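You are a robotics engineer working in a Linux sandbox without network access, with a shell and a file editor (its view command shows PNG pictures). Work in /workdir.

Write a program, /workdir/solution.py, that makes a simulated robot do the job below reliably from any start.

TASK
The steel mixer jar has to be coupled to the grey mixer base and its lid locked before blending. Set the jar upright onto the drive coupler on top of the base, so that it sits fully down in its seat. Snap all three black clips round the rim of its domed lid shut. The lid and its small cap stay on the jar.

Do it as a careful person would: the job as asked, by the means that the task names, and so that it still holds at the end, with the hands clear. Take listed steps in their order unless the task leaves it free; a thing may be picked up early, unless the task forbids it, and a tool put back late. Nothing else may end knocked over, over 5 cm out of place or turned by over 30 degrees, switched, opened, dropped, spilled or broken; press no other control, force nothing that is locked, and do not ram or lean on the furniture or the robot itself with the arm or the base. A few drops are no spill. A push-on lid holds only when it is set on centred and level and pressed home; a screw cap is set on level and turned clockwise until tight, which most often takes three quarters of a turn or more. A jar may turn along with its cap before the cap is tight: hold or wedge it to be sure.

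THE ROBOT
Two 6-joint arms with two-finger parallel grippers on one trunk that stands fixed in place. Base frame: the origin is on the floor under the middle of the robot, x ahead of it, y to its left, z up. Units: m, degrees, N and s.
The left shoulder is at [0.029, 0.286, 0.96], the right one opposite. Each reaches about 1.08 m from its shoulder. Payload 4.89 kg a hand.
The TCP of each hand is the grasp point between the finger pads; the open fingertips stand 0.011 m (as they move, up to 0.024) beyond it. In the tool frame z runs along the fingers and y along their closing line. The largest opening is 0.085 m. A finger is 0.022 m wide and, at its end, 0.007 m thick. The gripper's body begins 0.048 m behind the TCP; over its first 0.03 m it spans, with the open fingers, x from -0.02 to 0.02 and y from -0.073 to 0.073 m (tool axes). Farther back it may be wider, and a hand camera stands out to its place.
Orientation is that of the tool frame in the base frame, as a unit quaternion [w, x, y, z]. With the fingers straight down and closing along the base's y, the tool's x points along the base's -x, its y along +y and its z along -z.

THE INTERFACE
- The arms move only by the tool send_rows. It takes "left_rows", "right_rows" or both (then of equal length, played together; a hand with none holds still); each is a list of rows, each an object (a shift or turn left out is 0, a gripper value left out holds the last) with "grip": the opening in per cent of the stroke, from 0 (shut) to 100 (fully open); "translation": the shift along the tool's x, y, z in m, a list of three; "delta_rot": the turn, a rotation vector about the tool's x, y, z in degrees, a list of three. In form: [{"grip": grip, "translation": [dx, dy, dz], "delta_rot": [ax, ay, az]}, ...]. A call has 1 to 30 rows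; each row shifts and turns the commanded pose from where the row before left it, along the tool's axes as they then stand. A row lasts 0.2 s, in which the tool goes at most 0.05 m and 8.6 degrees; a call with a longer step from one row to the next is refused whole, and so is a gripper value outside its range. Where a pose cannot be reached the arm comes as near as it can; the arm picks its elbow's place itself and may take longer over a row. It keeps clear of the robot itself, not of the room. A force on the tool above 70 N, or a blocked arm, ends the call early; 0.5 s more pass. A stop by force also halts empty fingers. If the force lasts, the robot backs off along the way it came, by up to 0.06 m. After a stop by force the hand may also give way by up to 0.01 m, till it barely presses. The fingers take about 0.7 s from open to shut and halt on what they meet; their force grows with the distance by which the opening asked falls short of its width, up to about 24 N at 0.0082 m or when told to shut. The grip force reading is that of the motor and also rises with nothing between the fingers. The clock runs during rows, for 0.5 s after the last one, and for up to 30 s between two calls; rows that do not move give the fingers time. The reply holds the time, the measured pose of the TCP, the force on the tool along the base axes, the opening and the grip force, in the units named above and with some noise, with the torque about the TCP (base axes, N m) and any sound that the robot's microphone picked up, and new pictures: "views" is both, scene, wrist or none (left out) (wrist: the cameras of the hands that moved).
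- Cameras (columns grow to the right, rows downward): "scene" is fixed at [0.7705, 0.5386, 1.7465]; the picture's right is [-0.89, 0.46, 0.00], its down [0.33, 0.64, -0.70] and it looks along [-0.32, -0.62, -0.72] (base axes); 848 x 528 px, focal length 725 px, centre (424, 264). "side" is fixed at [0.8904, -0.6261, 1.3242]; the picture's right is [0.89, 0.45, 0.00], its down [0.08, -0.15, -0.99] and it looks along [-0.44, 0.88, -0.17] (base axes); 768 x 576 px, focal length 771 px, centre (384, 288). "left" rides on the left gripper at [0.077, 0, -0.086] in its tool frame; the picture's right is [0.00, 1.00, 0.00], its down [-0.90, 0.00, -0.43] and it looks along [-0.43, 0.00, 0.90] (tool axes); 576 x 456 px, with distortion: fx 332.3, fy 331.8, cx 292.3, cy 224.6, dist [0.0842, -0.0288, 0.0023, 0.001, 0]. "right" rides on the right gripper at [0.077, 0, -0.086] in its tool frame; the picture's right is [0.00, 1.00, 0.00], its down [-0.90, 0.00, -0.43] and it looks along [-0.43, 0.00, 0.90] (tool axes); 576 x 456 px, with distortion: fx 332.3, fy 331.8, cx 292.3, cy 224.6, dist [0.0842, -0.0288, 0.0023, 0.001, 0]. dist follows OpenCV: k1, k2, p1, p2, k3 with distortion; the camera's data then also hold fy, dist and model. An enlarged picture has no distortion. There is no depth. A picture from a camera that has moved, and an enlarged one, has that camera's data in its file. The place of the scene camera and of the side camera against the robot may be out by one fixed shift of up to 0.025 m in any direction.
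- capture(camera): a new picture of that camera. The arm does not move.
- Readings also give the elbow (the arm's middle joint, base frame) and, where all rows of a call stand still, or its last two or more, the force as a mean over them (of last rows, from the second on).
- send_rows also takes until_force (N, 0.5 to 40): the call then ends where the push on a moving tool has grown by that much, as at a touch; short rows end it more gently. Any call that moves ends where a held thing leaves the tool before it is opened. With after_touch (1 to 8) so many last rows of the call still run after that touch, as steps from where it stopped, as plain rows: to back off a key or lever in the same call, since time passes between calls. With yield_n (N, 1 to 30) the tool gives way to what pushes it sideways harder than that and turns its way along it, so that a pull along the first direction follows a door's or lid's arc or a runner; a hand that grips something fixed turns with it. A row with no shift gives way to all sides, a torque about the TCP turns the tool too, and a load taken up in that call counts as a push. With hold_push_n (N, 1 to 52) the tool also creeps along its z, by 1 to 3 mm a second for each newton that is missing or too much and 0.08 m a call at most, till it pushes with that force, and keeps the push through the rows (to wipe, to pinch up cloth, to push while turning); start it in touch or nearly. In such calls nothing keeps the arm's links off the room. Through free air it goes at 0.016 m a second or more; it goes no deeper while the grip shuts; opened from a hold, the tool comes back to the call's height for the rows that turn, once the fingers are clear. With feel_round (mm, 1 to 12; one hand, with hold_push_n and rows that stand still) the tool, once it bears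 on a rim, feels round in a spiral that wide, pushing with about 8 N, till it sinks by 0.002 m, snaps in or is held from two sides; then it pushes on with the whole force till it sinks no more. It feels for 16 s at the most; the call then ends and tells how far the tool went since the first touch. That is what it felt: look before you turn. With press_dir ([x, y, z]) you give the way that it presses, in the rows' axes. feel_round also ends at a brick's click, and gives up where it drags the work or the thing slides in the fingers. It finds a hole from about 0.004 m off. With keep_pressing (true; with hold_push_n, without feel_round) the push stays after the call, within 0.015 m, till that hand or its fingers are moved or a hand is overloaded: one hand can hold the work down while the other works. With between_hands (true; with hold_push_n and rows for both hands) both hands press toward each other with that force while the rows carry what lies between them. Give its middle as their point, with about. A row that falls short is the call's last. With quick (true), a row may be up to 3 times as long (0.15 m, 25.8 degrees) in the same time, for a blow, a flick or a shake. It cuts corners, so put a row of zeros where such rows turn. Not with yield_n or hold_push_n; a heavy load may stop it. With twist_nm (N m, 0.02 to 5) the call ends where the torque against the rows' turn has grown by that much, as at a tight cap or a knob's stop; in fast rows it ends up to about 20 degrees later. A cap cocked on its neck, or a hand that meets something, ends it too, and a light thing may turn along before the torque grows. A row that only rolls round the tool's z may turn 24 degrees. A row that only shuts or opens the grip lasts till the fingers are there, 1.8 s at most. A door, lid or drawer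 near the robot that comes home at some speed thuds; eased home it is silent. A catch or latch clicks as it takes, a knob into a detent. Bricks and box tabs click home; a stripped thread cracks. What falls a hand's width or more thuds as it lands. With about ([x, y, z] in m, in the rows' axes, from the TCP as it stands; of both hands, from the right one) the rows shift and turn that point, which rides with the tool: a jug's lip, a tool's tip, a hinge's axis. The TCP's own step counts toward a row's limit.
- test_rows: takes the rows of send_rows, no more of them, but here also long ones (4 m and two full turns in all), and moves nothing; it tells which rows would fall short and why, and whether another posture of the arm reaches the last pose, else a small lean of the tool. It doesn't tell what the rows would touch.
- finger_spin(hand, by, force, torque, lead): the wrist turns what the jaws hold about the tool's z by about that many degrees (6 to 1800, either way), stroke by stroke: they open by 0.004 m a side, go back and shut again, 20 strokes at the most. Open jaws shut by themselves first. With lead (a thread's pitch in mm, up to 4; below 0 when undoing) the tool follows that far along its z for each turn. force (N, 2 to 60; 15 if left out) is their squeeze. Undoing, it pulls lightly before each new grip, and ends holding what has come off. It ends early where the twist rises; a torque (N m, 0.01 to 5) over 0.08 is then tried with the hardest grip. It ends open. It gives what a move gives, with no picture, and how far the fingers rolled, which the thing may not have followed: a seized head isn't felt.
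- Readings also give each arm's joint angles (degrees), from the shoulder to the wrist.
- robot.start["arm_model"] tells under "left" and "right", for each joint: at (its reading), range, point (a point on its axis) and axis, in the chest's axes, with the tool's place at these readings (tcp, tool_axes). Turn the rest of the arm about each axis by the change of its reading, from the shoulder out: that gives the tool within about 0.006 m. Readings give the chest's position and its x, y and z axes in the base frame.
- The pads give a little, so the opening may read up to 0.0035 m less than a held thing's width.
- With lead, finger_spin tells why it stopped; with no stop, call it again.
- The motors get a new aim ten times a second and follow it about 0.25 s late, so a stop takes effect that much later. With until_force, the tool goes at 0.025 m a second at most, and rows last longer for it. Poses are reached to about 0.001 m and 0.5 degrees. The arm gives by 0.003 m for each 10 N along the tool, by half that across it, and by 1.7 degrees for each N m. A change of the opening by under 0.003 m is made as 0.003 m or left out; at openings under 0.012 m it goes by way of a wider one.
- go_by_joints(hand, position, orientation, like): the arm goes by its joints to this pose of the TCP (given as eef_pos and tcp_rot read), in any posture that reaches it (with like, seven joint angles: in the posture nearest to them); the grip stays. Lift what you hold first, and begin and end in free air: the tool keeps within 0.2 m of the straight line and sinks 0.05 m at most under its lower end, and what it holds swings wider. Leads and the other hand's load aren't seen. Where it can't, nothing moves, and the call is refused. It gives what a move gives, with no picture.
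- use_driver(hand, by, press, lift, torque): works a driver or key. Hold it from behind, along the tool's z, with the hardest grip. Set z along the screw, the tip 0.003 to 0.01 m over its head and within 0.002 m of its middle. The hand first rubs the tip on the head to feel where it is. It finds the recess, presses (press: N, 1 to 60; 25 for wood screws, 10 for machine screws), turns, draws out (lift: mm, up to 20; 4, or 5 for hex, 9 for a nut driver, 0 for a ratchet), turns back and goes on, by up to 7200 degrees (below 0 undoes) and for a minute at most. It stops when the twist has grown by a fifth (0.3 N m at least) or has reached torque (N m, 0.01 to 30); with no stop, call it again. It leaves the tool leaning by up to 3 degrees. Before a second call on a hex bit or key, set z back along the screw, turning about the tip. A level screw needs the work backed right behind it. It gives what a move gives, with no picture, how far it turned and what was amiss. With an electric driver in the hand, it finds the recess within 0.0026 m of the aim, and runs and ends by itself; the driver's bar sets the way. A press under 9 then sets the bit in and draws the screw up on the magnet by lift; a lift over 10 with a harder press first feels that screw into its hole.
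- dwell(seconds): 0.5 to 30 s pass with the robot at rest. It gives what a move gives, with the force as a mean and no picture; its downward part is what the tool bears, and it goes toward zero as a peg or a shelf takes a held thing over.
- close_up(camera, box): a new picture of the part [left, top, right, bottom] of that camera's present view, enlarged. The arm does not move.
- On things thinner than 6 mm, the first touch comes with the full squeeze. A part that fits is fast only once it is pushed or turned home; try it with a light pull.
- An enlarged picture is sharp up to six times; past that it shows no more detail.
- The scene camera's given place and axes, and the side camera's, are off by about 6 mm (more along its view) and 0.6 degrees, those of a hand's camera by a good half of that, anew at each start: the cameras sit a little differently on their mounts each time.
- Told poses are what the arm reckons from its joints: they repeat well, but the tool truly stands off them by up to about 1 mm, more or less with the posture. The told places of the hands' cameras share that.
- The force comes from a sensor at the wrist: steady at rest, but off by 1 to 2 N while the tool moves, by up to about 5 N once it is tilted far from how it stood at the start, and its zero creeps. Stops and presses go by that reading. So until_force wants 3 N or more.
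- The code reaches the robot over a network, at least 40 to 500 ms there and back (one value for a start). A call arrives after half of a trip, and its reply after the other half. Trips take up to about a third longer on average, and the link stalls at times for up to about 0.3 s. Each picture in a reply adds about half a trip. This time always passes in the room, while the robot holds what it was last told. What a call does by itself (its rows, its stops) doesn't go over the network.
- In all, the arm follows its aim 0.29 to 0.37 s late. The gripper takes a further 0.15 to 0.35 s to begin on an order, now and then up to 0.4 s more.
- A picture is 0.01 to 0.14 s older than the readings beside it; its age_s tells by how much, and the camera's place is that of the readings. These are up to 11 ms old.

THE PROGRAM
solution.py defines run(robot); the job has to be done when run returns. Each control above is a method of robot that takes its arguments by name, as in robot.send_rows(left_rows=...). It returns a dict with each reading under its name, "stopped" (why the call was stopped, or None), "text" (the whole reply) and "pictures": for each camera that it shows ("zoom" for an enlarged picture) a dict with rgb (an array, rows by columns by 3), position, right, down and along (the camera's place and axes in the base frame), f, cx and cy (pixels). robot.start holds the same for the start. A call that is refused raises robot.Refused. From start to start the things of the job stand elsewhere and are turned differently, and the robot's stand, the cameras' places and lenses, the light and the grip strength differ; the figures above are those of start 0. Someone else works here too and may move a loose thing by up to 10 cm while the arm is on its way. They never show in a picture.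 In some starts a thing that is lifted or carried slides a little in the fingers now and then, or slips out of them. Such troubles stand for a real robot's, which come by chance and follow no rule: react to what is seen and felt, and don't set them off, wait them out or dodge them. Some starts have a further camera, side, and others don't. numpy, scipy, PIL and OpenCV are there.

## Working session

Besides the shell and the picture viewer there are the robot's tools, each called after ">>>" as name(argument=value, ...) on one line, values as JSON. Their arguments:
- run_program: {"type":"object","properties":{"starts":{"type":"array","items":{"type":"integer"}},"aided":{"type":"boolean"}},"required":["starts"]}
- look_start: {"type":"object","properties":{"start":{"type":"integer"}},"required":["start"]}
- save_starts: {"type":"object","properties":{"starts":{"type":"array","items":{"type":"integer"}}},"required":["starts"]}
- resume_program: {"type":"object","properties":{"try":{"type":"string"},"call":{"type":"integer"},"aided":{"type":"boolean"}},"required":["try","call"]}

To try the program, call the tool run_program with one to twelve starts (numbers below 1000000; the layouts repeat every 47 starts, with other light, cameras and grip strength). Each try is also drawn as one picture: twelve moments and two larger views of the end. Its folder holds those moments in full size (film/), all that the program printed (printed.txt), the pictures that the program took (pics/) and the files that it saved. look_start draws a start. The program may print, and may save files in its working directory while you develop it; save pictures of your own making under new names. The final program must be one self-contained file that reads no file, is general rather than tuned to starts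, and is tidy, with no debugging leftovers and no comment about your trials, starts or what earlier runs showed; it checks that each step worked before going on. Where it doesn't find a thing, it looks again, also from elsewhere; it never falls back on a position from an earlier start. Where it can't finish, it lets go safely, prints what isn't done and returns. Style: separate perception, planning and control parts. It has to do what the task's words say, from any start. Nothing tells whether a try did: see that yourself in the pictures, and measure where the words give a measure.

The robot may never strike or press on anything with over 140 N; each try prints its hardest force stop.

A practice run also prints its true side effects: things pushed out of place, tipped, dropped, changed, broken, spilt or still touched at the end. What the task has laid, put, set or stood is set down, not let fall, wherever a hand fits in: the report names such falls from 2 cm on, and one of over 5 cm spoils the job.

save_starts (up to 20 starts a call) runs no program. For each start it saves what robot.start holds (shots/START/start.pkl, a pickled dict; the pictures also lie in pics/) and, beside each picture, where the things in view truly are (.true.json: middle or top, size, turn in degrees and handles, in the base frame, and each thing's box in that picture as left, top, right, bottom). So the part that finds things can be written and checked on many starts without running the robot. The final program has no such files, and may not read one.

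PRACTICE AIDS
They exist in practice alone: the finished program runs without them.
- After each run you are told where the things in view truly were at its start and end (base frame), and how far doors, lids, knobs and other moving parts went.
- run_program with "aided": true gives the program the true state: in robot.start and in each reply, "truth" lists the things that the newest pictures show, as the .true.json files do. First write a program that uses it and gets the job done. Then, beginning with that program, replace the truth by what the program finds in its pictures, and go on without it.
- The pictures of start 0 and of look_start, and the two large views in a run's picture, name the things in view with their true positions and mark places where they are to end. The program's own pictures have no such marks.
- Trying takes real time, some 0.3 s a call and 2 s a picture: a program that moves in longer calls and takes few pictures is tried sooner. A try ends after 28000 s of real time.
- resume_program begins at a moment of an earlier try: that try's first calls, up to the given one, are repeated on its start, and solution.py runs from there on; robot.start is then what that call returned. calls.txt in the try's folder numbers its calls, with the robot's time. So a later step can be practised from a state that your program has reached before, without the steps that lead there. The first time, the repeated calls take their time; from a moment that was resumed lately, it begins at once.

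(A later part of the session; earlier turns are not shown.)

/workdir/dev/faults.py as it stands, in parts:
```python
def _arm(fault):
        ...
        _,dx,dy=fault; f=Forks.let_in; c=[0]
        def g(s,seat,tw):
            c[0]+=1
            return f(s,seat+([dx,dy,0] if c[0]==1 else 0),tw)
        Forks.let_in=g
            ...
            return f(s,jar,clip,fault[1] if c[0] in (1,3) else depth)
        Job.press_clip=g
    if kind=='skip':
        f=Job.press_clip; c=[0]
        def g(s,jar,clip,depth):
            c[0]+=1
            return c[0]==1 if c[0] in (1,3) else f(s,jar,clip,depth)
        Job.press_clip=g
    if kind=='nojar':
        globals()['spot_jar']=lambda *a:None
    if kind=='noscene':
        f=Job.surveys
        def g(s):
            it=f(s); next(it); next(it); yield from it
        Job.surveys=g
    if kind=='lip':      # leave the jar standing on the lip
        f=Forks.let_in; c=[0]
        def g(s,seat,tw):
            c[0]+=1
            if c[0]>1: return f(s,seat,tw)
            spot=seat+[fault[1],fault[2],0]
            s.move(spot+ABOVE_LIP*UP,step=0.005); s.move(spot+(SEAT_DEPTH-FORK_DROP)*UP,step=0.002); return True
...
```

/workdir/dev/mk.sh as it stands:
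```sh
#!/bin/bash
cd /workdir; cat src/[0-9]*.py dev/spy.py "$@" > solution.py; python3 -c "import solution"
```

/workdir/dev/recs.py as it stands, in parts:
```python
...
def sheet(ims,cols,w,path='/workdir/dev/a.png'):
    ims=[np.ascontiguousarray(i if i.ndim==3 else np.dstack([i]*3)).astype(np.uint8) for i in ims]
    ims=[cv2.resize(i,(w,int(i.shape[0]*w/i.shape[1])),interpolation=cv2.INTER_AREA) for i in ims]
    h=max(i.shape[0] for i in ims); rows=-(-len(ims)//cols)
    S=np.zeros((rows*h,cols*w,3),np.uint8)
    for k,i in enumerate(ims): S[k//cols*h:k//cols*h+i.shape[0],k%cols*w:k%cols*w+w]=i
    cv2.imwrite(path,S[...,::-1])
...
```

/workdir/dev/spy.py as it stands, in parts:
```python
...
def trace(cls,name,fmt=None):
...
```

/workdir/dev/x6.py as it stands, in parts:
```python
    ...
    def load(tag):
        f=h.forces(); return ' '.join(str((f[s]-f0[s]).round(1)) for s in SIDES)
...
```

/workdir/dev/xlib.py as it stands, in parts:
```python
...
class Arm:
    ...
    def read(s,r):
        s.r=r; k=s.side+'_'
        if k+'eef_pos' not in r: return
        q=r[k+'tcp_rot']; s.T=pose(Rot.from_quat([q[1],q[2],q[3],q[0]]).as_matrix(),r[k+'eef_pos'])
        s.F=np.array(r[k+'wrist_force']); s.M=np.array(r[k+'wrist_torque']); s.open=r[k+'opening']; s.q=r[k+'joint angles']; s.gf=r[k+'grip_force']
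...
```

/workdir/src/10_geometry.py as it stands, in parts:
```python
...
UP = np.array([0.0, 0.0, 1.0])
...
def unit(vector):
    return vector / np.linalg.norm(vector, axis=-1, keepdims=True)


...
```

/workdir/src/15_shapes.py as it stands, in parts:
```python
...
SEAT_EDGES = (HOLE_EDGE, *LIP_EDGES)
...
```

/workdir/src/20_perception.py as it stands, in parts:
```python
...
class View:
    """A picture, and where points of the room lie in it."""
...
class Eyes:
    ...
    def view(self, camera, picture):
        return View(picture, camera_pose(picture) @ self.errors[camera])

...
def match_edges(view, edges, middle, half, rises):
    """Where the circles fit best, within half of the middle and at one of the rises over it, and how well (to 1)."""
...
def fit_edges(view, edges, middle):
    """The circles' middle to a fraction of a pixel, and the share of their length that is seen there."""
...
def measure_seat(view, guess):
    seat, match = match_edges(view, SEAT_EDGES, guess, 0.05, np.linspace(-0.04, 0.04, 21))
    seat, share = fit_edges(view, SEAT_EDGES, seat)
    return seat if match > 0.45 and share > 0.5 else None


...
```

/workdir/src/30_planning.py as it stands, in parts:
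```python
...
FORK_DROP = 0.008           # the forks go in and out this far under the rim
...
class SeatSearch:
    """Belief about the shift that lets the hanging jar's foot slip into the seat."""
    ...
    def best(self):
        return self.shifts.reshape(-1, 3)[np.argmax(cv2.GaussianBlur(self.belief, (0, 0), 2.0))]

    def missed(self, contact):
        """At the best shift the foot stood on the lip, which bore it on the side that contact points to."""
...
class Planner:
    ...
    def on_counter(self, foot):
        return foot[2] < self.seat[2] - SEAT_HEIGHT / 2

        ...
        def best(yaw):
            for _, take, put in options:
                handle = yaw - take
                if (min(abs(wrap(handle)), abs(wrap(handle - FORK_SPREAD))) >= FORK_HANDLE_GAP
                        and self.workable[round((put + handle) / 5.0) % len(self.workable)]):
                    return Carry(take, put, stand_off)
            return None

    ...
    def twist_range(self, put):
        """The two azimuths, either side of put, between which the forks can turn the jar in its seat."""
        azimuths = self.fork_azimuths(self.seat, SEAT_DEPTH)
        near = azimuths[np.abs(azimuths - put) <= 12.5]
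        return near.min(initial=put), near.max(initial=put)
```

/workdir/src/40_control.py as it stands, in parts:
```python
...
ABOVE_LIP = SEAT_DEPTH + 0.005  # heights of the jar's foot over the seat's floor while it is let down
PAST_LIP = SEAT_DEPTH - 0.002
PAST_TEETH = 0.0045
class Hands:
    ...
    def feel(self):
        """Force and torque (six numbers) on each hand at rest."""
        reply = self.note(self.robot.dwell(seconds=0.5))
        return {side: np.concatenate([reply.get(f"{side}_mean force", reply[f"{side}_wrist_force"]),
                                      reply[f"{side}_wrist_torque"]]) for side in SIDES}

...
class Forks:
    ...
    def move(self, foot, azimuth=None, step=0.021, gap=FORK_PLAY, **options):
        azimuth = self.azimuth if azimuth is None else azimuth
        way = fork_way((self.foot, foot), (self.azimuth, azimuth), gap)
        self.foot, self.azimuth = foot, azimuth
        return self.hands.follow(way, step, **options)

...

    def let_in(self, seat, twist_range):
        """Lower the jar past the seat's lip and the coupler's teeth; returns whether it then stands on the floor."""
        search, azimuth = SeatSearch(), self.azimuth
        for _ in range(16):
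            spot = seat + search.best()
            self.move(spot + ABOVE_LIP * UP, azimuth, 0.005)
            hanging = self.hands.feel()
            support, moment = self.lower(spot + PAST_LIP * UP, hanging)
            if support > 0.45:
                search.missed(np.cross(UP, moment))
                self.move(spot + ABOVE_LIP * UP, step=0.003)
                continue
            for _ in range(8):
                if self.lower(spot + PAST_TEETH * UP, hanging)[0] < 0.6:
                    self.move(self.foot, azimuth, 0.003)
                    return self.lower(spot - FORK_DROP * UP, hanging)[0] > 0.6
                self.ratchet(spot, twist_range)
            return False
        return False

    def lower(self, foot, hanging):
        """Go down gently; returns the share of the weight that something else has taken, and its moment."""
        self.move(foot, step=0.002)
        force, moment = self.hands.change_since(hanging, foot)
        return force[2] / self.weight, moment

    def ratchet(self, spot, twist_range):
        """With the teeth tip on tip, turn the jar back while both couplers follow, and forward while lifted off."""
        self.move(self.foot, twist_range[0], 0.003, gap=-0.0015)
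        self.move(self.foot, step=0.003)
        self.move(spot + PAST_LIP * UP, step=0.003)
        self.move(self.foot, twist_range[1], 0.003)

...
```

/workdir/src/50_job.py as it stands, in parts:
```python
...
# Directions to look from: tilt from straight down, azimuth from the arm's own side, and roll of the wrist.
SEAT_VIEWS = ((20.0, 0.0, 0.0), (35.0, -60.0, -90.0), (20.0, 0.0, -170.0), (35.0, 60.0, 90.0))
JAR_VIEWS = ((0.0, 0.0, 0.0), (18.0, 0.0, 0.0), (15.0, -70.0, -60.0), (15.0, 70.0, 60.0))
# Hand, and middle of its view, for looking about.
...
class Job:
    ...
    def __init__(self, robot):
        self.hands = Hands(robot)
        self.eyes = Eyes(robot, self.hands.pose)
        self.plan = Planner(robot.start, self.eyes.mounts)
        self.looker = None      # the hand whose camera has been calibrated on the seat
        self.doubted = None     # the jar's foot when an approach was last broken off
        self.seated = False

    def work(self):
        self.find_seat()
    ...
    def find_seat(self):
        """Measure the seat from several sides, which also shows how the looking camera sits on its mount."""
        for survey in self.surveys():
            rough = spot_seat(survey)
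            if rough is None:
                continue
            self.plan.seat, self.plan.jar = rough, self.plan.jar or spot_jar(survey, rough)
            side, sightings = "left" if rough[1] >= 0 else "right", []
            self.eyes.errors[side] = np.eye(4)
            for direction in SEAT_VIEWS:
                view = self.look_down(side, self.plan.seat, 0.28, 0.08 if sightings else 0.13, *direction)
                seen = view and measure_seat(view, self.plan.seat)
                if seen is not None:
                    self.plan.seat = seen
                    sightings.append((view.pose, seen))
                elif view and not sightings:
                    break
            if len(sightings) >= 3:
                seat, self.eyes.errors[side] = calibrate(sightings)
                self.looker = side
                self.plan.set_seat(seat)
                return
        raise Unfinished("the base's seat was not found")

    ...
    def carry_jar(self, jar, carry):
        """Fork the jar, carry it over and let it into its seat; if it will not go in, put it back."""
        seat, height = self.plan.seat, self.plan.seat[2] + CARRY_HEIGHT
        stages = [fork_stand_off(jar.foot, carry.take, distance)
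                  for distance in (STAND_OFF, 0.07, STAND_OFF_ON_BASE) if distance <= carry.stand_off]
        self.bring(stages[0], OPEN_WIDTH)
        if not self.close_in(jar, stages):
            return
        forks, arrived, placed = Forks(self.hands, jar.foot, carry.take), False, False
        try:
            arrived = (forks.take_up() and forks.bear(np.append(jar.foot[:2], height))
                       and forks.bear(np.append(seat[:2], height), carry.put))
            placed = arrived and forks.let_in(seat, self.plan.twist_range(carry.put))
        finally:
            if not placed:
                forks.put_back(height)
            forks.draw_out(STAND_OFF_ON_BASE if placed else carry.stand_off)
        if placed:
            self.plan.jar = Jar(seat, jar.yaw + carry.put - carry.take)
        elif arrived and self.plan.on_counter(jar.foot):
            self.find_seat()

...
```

View /workdir/dev/a.png

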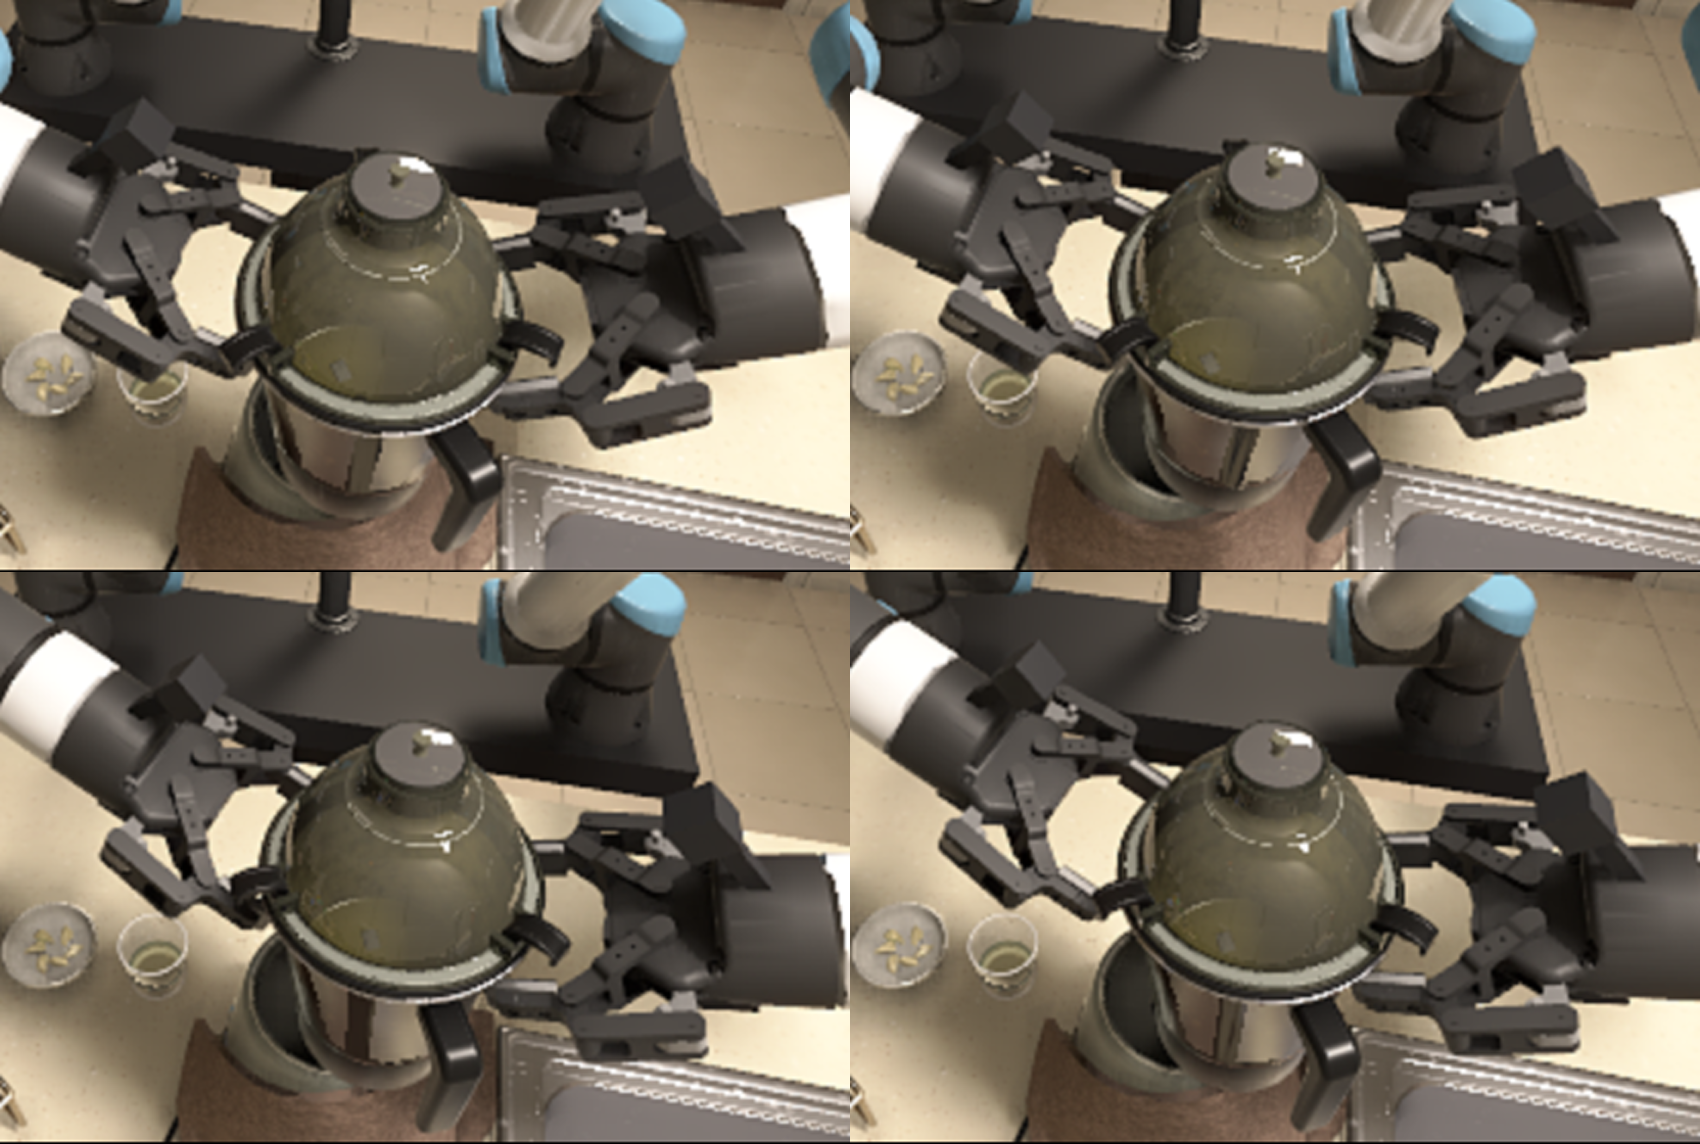

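```bash
cd /workdir/dev; cat > t25.py <<'E'
from recs import *
R=[r for r in pickle.load(open('/workdir/runs/026_start23507/rec.pkl','rb')) if r['tag']=='seat']
seat=np.array([0.7995,0.2003,1.0794]); rng=np.random.default_rng(0); ims=[]
for r in R:
    v=View(r['picture'],r['pose']); o=[]
    for k in range(8):
        s,m=match_edges(v,SEAT_EDGES,seat+rng.normal(0,0.002,3),0.05,np.linspace(-0.04,0.04,21)); s2,sh=fit_edges(v,SEAT_EDGES,s)
        o.append('%.2f/%.2f %s'%(m,sh,((s2-seat)*1000).round(1)))
    print(*o,sep=' | '); ims.append(np.array(r['picture']['rgb']))
sheet(ims,4,420)
E
python3 t25.py
```

```text
0.77/0.90 [ 2.8  1.8 -1. ] | 0.74/0.91 [ 2.8  1.8 -1. ] | 0.77/0.91 [ 2.8  1.8 -1. ] | 0.76/0.91 [ 2.8  1.8 -1. ] | 0.78/0.91 [ 2.8  1.8 -1. ] | 0.78/0.91 [ 2.8  1.8 -1. ] | 0.78/0.91 [ 2.8  1.8 -1. ] | 0.76/0.91 [ 2.8  1.8 -1. ]
0.62/0.47 [ 0.6 -6.  -2.1] | 0.60/0.63 [ 0.5 -3.8  0.3] | 0.63/0.63 [ 0.5 -3.8  0.3] | 0.59/0.63 [ 0.5 -3.8  0.3] | 0.60/0.49 [ 0.5 -6.1 -2.2] | 0.62/0.63 [ 0.5 -3.8  0.3] | 0.63/0.63 [ 0.5 -3.8  0.3] | 0.63/0.48 [ 0.6 -6.1 -2.1]
0.70/0.82 [-1.7 -1.7 -3.1] | 0.71/0.82 [-1.7 -1.7 -3. ] | 0.70/0.82 [-1.7 -1.7 -3.1] | 0.66/0.82 [-1.7 -1.7 -3. ] | 0.68/0.81 [-1.7 -1.7 -3.1] | 0.68/0.81 [-1.7 -1.7 -3.1] | 0.70/0.82 [-1.7 -1.7 -3.1] | 0.70/0.82 [-1.7 -1.7 -3. ]
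0.73/0.74 [ 0.2  3.6 -0.3] | 0.72/0.76 [ 0.2  3.6 -0.4] | 0.72/0.75 [ 0.2  3.6 -0.4] | 0.73/0.74 [ 0.2  3.6 -0.3] | 0.69/0.74 [ 0.2  3.6 -0.4] | 0.75/0.74 [ 0.2  3.6 -0.4] | 0.73/0.74 [ 0.2  3.6 -0.4] | 0.73/0.74 [ 0.2  3.6 -0.3]
```

View /workdir/dev/a.png

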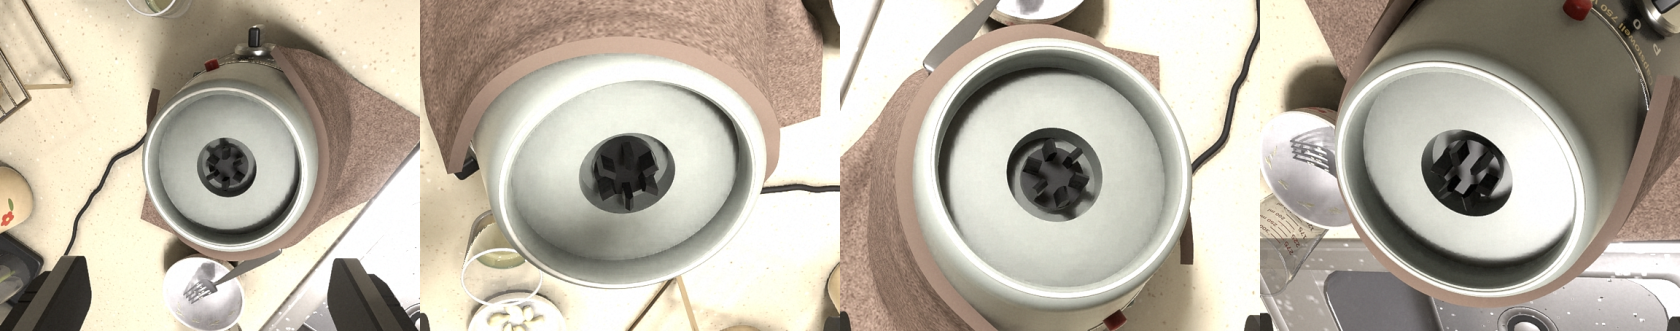

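```bash
cd /workdir; python3 - <<'E'
p='src/20_perception.py'; s=open(p).read()
s=s.replace('''    seat, share = fit_edges(view, SEAT_EDGES, seat)
''','''    starts = [seat + depth * unit(seat - view.place) for depth in (0.0, -0.004, 0.004)]
    seat, share = max((fit_edges(view, SEAT_EDGES, start) for start in starts), key=lambda fit: fit[1])
''')
open(p,'w').write(s)

p='src/40_control.py'; s=open(p).read()
old=s[s.index("    def let_in("):s.index("    def lower(")]
new='''    def let_in(self, seat, twist_range, past_teeth):
        """Lower the jar past the seat's lip and the coupler's teeth; returns whether the base then bears it."""
        search, azimuth = SeatSearch(), self.azimuth
        for _ in range(16):
            spot = seat + search.best()
            self.move(spot + ABOVE_LIP * UP, step=0.005)
            hanging = self.hands.feel()
            support, moment = self.lower(spot + PAST_LIP * UP, hanging)
            if support < 0.45:
                break
            search.missed(np.cross(UP, moment))
            self.move(spot + ABOVE_LIP * UP, step=0.003)
        else:
            return False
        for _ in range(6):
            if self.lower(spot + past_teeth * UP, hanging)[0] < 0.6:
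                break
            self.ratchet(spot, twist_range)
        self.move(self.foot, azimuth, 0.003)
        return self.lower(spot - FORK_DROP * UP, hanging)[0] > 0.6

'''
s=s.replace(old,new)
open(p,'w').write(s)

p='src/50_job.py'; s=open(p).read()
s=s.replace('''SEAT_VIEWS = ((20.0, 0.0, 0.0), (35.0, -60.0, -90.0), (20.0, 0.0, -170.0), (35.0, 60.0, 90.0))
''','''SEAT_VIEWS = ((20.0, 0.0, 0.0), (35.0, -60.0, -90.0), (20.0, 0.0, -170.0), (35.0, 60.0, 90.0),
              (15.0, 0.0, 90.0), (15.0, 0.0, -90.0), (30.0, 0.0, 0.0))
''')
s=s.replace('''                elif view and not sightings:
                    break
''','''                if len(sightings) == 4 or view and not sightings:
                    break
''')
s=s.replace('''        self.seated = False

''','''        self.past_teeth = PAST_TEETH
        self.seated = False

''',1)
s=s.replace('''        forks, arrived, placed = Forks''','''        if not (self.seated or self.plan.on_counter(jar.foot)):
            self.past_teeth = max(self.past_teeth - 0.0015, 0.0)    # it had felt seated, so feel deeper
        forks, arrived, placed = Forks''')
s=s.replace("forks.let_in(seat, self.plan.twist_range(carry.put))","forks.let_in(seat, self.plan.twist_range(carry.put), self.past_teeth)")
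open(p,'w').write(s)
E
awk 'length>120{print FILENAME": "FNR}' src/*.py; sed -n '/def find_seat/,/def look_at_jar/p' src/50_job.py
sed -i 's/def g(s,seat,tw):/def g(s,seat,*tw):/; s/return f(s,seat+(\[dx,dy,0\] if c\[0\]==1 else 0),tw)/return f(s,seat+([dx,dy,0] if c[0]==1 else 0),*tw)/; s/return f(s,seat,tw)/return f(s,seat,*tw)/' dev/faults.py
python3 - <<'E'
p='/workdir/dev/faults.py'; s=open(p).read()
s=s.replace("    if kind=='nojar':","""    if kind=='teeth':
        globals()['PAST_TEETH']=fault[1]
    if kind=='views':
        f=measure_seat; c=[0]
        def g(*a):
            c[0]+=1
            return None if c[0] in fault[1] else f(*a)
        globals()['measure_seat']=g
    if kind=='nojar':""")
open(p,'w').write(s)
E
cat > dev/f1.py <<'E'

FAULTS={20:('teeth',0.0095),9:('teeth',0.0095),5:('teeth',0.0095),22:('teeth',-0.001),7:('views',(2,3,4)),24:('views',(1,3))}
trace(Forks,'lower',lambda a,r:'%.1f'%r[0])
E
bash dev/mk.sh dev/table.py dev/f1.py dev/faults.py
```

```text
    def find_seat(self):
        """Measure the seat from several sides, which also shows how the looking camera sits on its mount."""
        for survey in self.surveys():
            rough = spot_seat(survey)
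            if rough is None:
                continue
            self.plan.seat, self.plan.jar = rough, self.plan.jar or spot_jar(survey, rough)
            side, sightings = "left" if rough[1] >= 0 else "right", []
            self.eyes.errors[side] = np.eye(4)
            for direction in SEAT_VIEWS:
                view = self.look_down(side, self.plan.seat, 0.28, 0.08 if sightings else 0.13, *direction)
                seen = view and measure_seat(view, self.plan.seat)
                if seen is not None:
                    self.plan.seat = seen
                    sightings.append((view.pose, seen))
                if len(sightings) == 4 or view and not sightings:
                    break
            if len(sightings) >= 3:
                seat, self.eyes.errors[side] = calibrate(sightings)
                self.looker = side
                self.plan.set_seat(seat)
                return
        raise Unfinished("the base's seat was not found")

    def look_at_jar(self, rough, directions=JAR_VIEWS):
```

>>> run_program(starts=[20,9,22,7,24])

```text
start 20: the program ran to its end; ended at 237 s after 79 calls; force stops 0; side effects: none; picture: runs/027_start20/film.png
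truly, at the start (base frame, m): steel mixer jar middle [0.49, -0.063, 0.986], turned -82.0 degrees; mixer jar seat top [0.75, 0.1, 1.08], turned -90.0 degrees; lid clip middle [0.513, 0.029, 1.094], turned to 95.0 degrees (shut 0.0, open 95.0); lid clip middle [0.41, -0.067, 1.094], turned to 95.0 degrees (shut 0.0, open 95.0); lid clip middle [0.542, -0.106, 1.094], turned to 95.0 degrees (shut 0.0, open 95.0); small feed cap middle [0.488, -0.047, 1.165], turned -82.0 degrees; domed lid middle [0.488, -0.047, 1.111], turned -82.0 degrees; overload reset button middle [0.695, 0.039, 1.032], slid to -0.0 (shut 0.0, open 0.003); speed dial middle [0.662, 0.053, 0.97], turned to 0.0 degrees (shut 0.0, open 120.0); drive coupler middle [0.75, 0.1, 1.075], turned to -0.0 degrees (shut 0.0, open 360.0)
truly, at the end (base frame, m): steel mixer jar middle [0.766, 0.1, 1.166], turned -6.0 degrees; mixer jar seat top [0.75, 0.1, 1.08], turned -90.0 degrees; lid clip middle [0.682, 0.144, 1.259], turned to -0.0 degrees (shut 0.0, open 95.0); lid clip middle [0.751, 0.021, 1.259], turned to -0.0 degrees (shut 0.0, open 95.0); lid clip middle [0.82, 0.141, 1.259], turned to -0.0 degrees (shut 0.0, open 95.0)
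truly, parts that move: lid clip turns from 0 (shut) to 95 (open) degrees: 95 at the start, 95 to 95 on the way, 95 at the end; lid clip turns from 0 (shut) to 95 (open) degrees: 95 at the start, 95 to 95 on the way, 95 at the end; lid clip turns from 0 (shut) to 95 (open) degrees: 95 at the start, 95 to 95 on the way, 95 at the end; overload reset button slides from 0 (shut) to 3 (open) mm: -0 at the start, -0 to -0 on the way, -0 at the end; speed dial turns from 0 (shut) to 120 (open) degrees: 0 at the start, 0 to 0 on the way, -0 at the end; drive coupler turns from 0 (shut) to 360 (open) degrees: -0 at the start, -0 to 15 on the way, 15 at the end; lid clip turns from 0 (shut) to 95 (open) degrees: 95 at the start, 95 to 95 on the way, 95 at the end; lid clip turns from 0 (shut) to 95 (open) degrees: 95 at the start, 95 to 95 on the way, 95 at the end
FAULT ('teeth', 0.0095); spot_seat 0.65; spot_jar [491.1 -66.5 900. ] None; calibrate [ 750.   101.  1081.1]; measure_jar 0.72 [488.1 -46.1 900.2] -82.0; turn_jar right 65; measure_jar 0.68 [490.1 -42.8 900.6] -18.0; take_up 85.0 True 9.6; lower 0.0; lower -0.0; lower 1.0; let_in True [0. 0.]; measure_jar 0.68 [ 750.8  101.  1080.8] -7.0; measure_jar 0.66 [ 750.7  102.7 1081.1] -6.0; open_clips set();

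start 9: the program ran to its end; ended at 276 s after 110 calls; force stops 0; side effects: none; picture: runs/027_start9/film.png
truly, at the start (base frame, m): steel mixer jar middle [0.464, 0.025, 0.986], turned -93.0 degrees; mixer jar seat top [0.75, 0.15, 1.08], turned -90.0 degrees; lid clip middle [0.503, 0.111, 1.094], turned to 95.0 degrees (shut 0.0, open 95.0); lid clip middle [0.385, 0.036, 1.094], turned to 95.0 degrees (shut 0.0, open 95.0); lid clip middle [0.507, -0.027, 1.094], turned to 95.0 degrees (shut 0.0, open 95.0); small feed cap middle [0.465, 0.041, 1.165], turned -93.0 degrees; domed lid middle [0.465, 0.041, 1.111], turned -93.0 degrees
truly, at the end (base frame, m): steel mixer jar middle [0.766, 0.148, 1.166], turned -6.0 degrees; mixer jar seat top [0.75, 0.15, 1.08], turned -90.0 degrees; lid clip middle [0.682, 0.192, 1.259], turned to -0.0 degrees (shut 0.0, open 95.0); lid clip middle [0.751, 0.069, 1.259], turned to -0.0 degrees (shut 0.0, open 95.0); lid clip middle [0.821, 0.188, 1.259], turned to -0.0 degrees (shut 0.0, open 95.0)
truly, parts that move: lid clip turns from 0 (shut) to 95 (open) degrees: 95 at the start, 95 to 95 on the way, 95 at the end; lid clip turns from 0 (shut) to 95 (open) degrees: 95 at the start, 95 to 95 on the way, 95 at the end; lid clip turns from 0 (shut) to 95 (open) degrees: 95 at the start, 95 to 95 on the way, 95 at the end; drive coupler turns from 0 (shut) to 360 (open) degrees: -0 at the start, -24 to -0 on the way, -5.3 at the end; overload reset button slides from 0 (shut) to 3 (open) mm: -0 at the start, -0 to -0 on the way, -0 at the end; speed dial turns from 0 (shut) to 120 (open) degrees: 0 at the start, 0 to 0 on the way, 0 at the end; top drawer slides from 0 (shut)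 to 475 (open) mm: 0 at the start, 0 to 0 on the way, 0 at the end; lid clip turns from 0 (shut) to 95 (open) degrees: 95 at the start, 95 to 95 on the way, 95 at the end
FAULT ('teeth', 0.0095); spot_seat 0.69; spot_jar [470.4  29.7 900. ] None; calibrate [ 748.7  150.2 1080.1]; measure_jar 0.64 [463.7  41.8 900.6] -92.0; turn_jar right 75; measure_jar 0.66 [463.5  44.3 900.3] -18.5; take_up 85.0 True 8.8; lower -0.1; lower 0.1; lower 1.0; let_in True [0. 0.]; measure_jar 0.69 [ 749.9  149.5 1086.9] -6.5; take_up 95.0 True 9.9; lower 0.1; lower 0.1; lower 1.0; let_in True [0. 0.]; measure_jar 0.69 [ 749.5  149.3 1080.1] -7.0; measure_jar 0.65 [ 749.3  149.2 1079.9] -6.0; open_clips set();

start 22: the program ran to its end; ended at 287 s after 99 calls; force stops 0; side effects: none; picture: runs/027_start22/film.png
truly, at the start (base frame, m): steel mixer jar middle [0.508, 0.072, 0.986], turned 8.0 degrees; mixer jar seat top [0.75, 0.15, 1.08], turned -90.0 degrees; lid clip middle [0.416, 0.094, 1.094], turned to 95.0 degrees (shut 0.0, open 95.0); lid clip middle [0.513, -0.008, 1.094], turned to 95.0 degrees (shut 0.0, open 95.0); lid clip middle [0.551, 0.125, 1.094], turned to 95.0 degrees (shut 0.0, open 95.0); small feed cap middle [0.492, 0.07, 1.165], turned 8.0 degrees; domed lid middle [0.492, 0.07, 1.111], turned 8.0 degrees
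truly, at the end (base frame, m): steel mixer jar middle [0.762, 0.162, 1.166], turned 47.0 degrees; mixer jar seat top [0.75, 0.15, 1.08], turned -90.0 degrees; lid clip middle [0.677, 0.121, 1.259], turned to -0.0 degrees (shut 0.0, open 95.0); lid clip middle [0.816, 0.103, 1.259], turned to -0.0 degrees (shut 0.0, open 95.0); lid clip middle [0.763, 0.23, 1.259], turned to -0.0 degrees (shut 0.0, open 95.0)
truly, parts that move: lid clip turns from 0 (shut) to 95 (open) degrees: 95 at the start, 95 to 95 on the way, 95 at the end; lid clip turns from 0 (shut) to 95 (open) degrees: 95 at the start, 95 to 95 on the way, 95 at the end; lid clip turns from 0 (shut) to 95 (open) degrees: 95 at the start, 95 to 95 on the way, 95 at the end; drive coupler turns from 0 (shut) to 360 (open) degrees: -0 at the start, -58.8 to 78.2 on the way, 17 at the end; overload reset button slides from 0 (shut) to 3 (open) mm: -0 at the start, -0 to -0 on the way, -0 at the end; speed dial turns from 0 (shut) to 120 (open) degrees: 0 at the start, 0 to 0 on the way, -0 at the end; lid clip turns from 0 (shut) to 95 (open) degrees: 95 at the start, 95 to 95 on the way, 95 at the end; lid clip turns from 0 (shut) to 95 (open) degrees: 95 at the start, 95 to 95 on the way, 95 at the end
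FAULT ('teeth', -0.001); spot_seat 0.70; spot_jar [485.5  73.5 900. ] None; calibrate [ 750.   149.8 1080.2]; measure_jar 0.73 [491.6  70.1 900. ] 8.0; take_up 92.5 True 9.9; lower 0.0; lower 0.9; ratchet ; lower 1.0; ratchet ; lower 0.9; ratchet ; lower 1.0; ratchet ; lower 0.9; ratchet ; lower 1.1; ratchet ; lower 1.0; let_in True [0. 0.]; measure_jar 0.69 [ 752.4  149.6 1080.2] 47.0; measure_jar 0.71 [ 751.8  149.5 1080.3] 46.5; open_clips set();

start 7: the program ran to its end; ended at 221 s after 87 calls; force stops 0; side effects: none; picture: runs/027_start7/film.png
truly, at the start (base frame, m): steel mixer jar middle [0.483, -0.122, 0.986], turned 108.0 degrees; mixer jar seat top [0.8, 0.2, 1.08], turned -90.0 degrees; lid clip middle [0.477, -0.217, 1.094], turned to 95.0 degrees (shut 0.0, open 95.0); lid clip middle [0.561, -0.103, 1.094], turned to 95.0 degrees (shut 0.0, open 95.0); lid clip middle [0.424, -0.089, 1.094], turned to 95.0 degrees (shut 0.0, open 95.0); small feed cap middle [0.488, -0.137, 1.165], turned 108.0 degrees; domed lid middle [0.488, -0.137, 1.111], turned 108.0 degrees
truly, at the end (base frame, m): steel mixer jar middle [0.785, 0.206, 1.166], turned 157.0 degrees; mixer jar seat top [0.8, 0.2, 1.08], turned -90.0 degrees; lid clip middle [0.852, 0.139, 1.259], turned to -0.0 degrees (shut 0.0, open 95.0); lid clip middle [0.823, 0.277, 1.259], turned to -0.0 degrees (shut 0.0, open 95.0); lid clip middle [0.72, 0.184, 1.259], turned to -0.0 degrees (shut 0.0, open 95.0)
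truly, parts that move: lid clip turns from 0 (shut) to 95 (open) degrees: 95 at the start, 95 to 95 on the way, 95 at the end; lid clip turns from 0 (shut) to 95 (open) degrees: 95 at the start, 95 to 95 on the way, 95 at the end; lid clip turns from 0 (shut) to 95 (open) degrees: 95 at the start, 95 to 95 on the way, 95 at the end; drive coupler turns from 0 (shut) to 360 (open) degrees: -0 at the start, -0 to 4.4 on the way, 3.4 at the end; overload reset button slides from 0 (shut) to 3 (open) mm: -0 at the start, -0 to -0 on the way, -0 at the end; speed dial turns from 0 (shut) to 120 (open) degrees: 0 at the start, 0 to 0 on the way, -0 at the end; lid clip turns from 0 (shut) to 95 (open) degrees: 95 at the start, 95 to 95 on the way, 95 at the end; lid clip turns from 0 (shut) to 95 (open) degrees: 95 at the start, 95 to 95 on the way, 95 at the end
FAULT ('views', (2, 3, 4)); spot_seat 0.71; spot_jar [ 485.  -143.9  900. ] None; calibrate [ 800.3  200.5 1080.5]; measure_jar 0.65 [ 488.2 -136.8  900.1] 108.0; turn_jar left 40; measure_jar 0.68 [ 487.3 -138.4  900.1] 146.0; take_up 85.0 True 9.8; lower -0.0; lower 0.0; lower 0.9; let_in True [0. 0.]; measure_jar 0.68 [ 800.9  199.9 1080.9] 156.0; measure_jar 0.68 [ 800.6  200.2 1080.4] 156.0; open_clips set();

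start 24: the program ran to its end; ended at 214 s after 76 calls; force stops 0; side effects: none; picture: runs/027_start24/film.png
truly, at the start (base frame, m): steel mixer jar middle [0.442, 0.039, 0.986], turned 27.0 degrees; mixer jar seat top [0.7, 0.1, 1.08], turned -90.0 degrees; lid clip middle [0.348, 0.031, 1.094], turned to 95.0 degrees (shut 0.0, open 95.0); lid clip middle [0.472, -0.035, 1.094], turned to 95.0 degrees (shut 0.0, open 95.0); lid clip middle [0.466, 0.102, 1.094], turned to 95.0 degrees (shut 0.0, open 95.0); small feed cap middle [0.428, 0.032, 1.165], turned 27.0 degrees; domed lid middle [0.428, 0.032, 1.111], turned 27.0 degrees; overload reset button middle [0.645, 0.039, 1.032], slid to -0.0 (shut 0.0, open 0.003)
truly, at the end (base frame, m): steel mixer jar middle [0.713, 0.108, 1.166], turned 26.0 degrees; mixer jar seat top [0.7, 0.1, 1.08], turned -90.0 degrees; lid clip middle [0.618, 0.1, 1.259], turned to -0.0 degrees (shut 0.0, open 95.0); lid clip middle [0.742, 0.033, 1.259], turned to -0.0 degrees (shut 0.0, open 95.0); lid clip middle [0.738, 0.171, 1.259], turned to -0.0 degrees (shut 0.0, open 95.0)
truly, parts that move: lid clip turns from 0 (shut) to 95 (open) degrees: 95 at the start, 95 to 95 on the way, 95 at the end; lid clip turns from 0 (shut) to 95 (open) degrees: 95 at the start, 95 to 95 on the way, 95 at the end; lid clip turns from 0 (shut) to 95 (open) degrees: 95 at the start, 95 to 95 on the way, 95 at the end; overload reset button slides from 0 (shut) to 3 (open) mm: -0 at the start, -0 to -0 on the way, -0 at the end; drive coupler turns from 0 (shut) to 360 (open) degrees: -0 at the start, -3.4 to -0 on the way, -1.8 at the end; speed dial turns from 0 (shut) to 120 (open) degrees: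 0 at the start, 0 to 0 on the way, 0 at the end; lid clip turns from 0 (shut) to 95 (open) degrees: 95 at the start, 95 to 95 on the way, 95 at the end; lid clip turns from 0 (shut) to 95 (open) degrees: 95 at the start, 95 to 95 on the way, 95 at the end
FAULT ('views', (1, 3)); spot_seat 0.71; spot_jar [439.5  34.4 900. ] None; spot_seat 0.71; calibrate [ 700.2  100.1 1082.8]; measure_jar 0.63 [428.1  32.  901.2] 27.0; take_up 95.0 True 10.2; lower 0.7; missed -55; lower 0.1; lower 0.2; lower 1.1; let_in True [-1.   1.5]; measure_jar 0.67 [ 699.6   99.8 1081.8] 26.5; measure_jar 0.65 [ 699.3  100.6 1081.6] 26.0; open_clips set();
```

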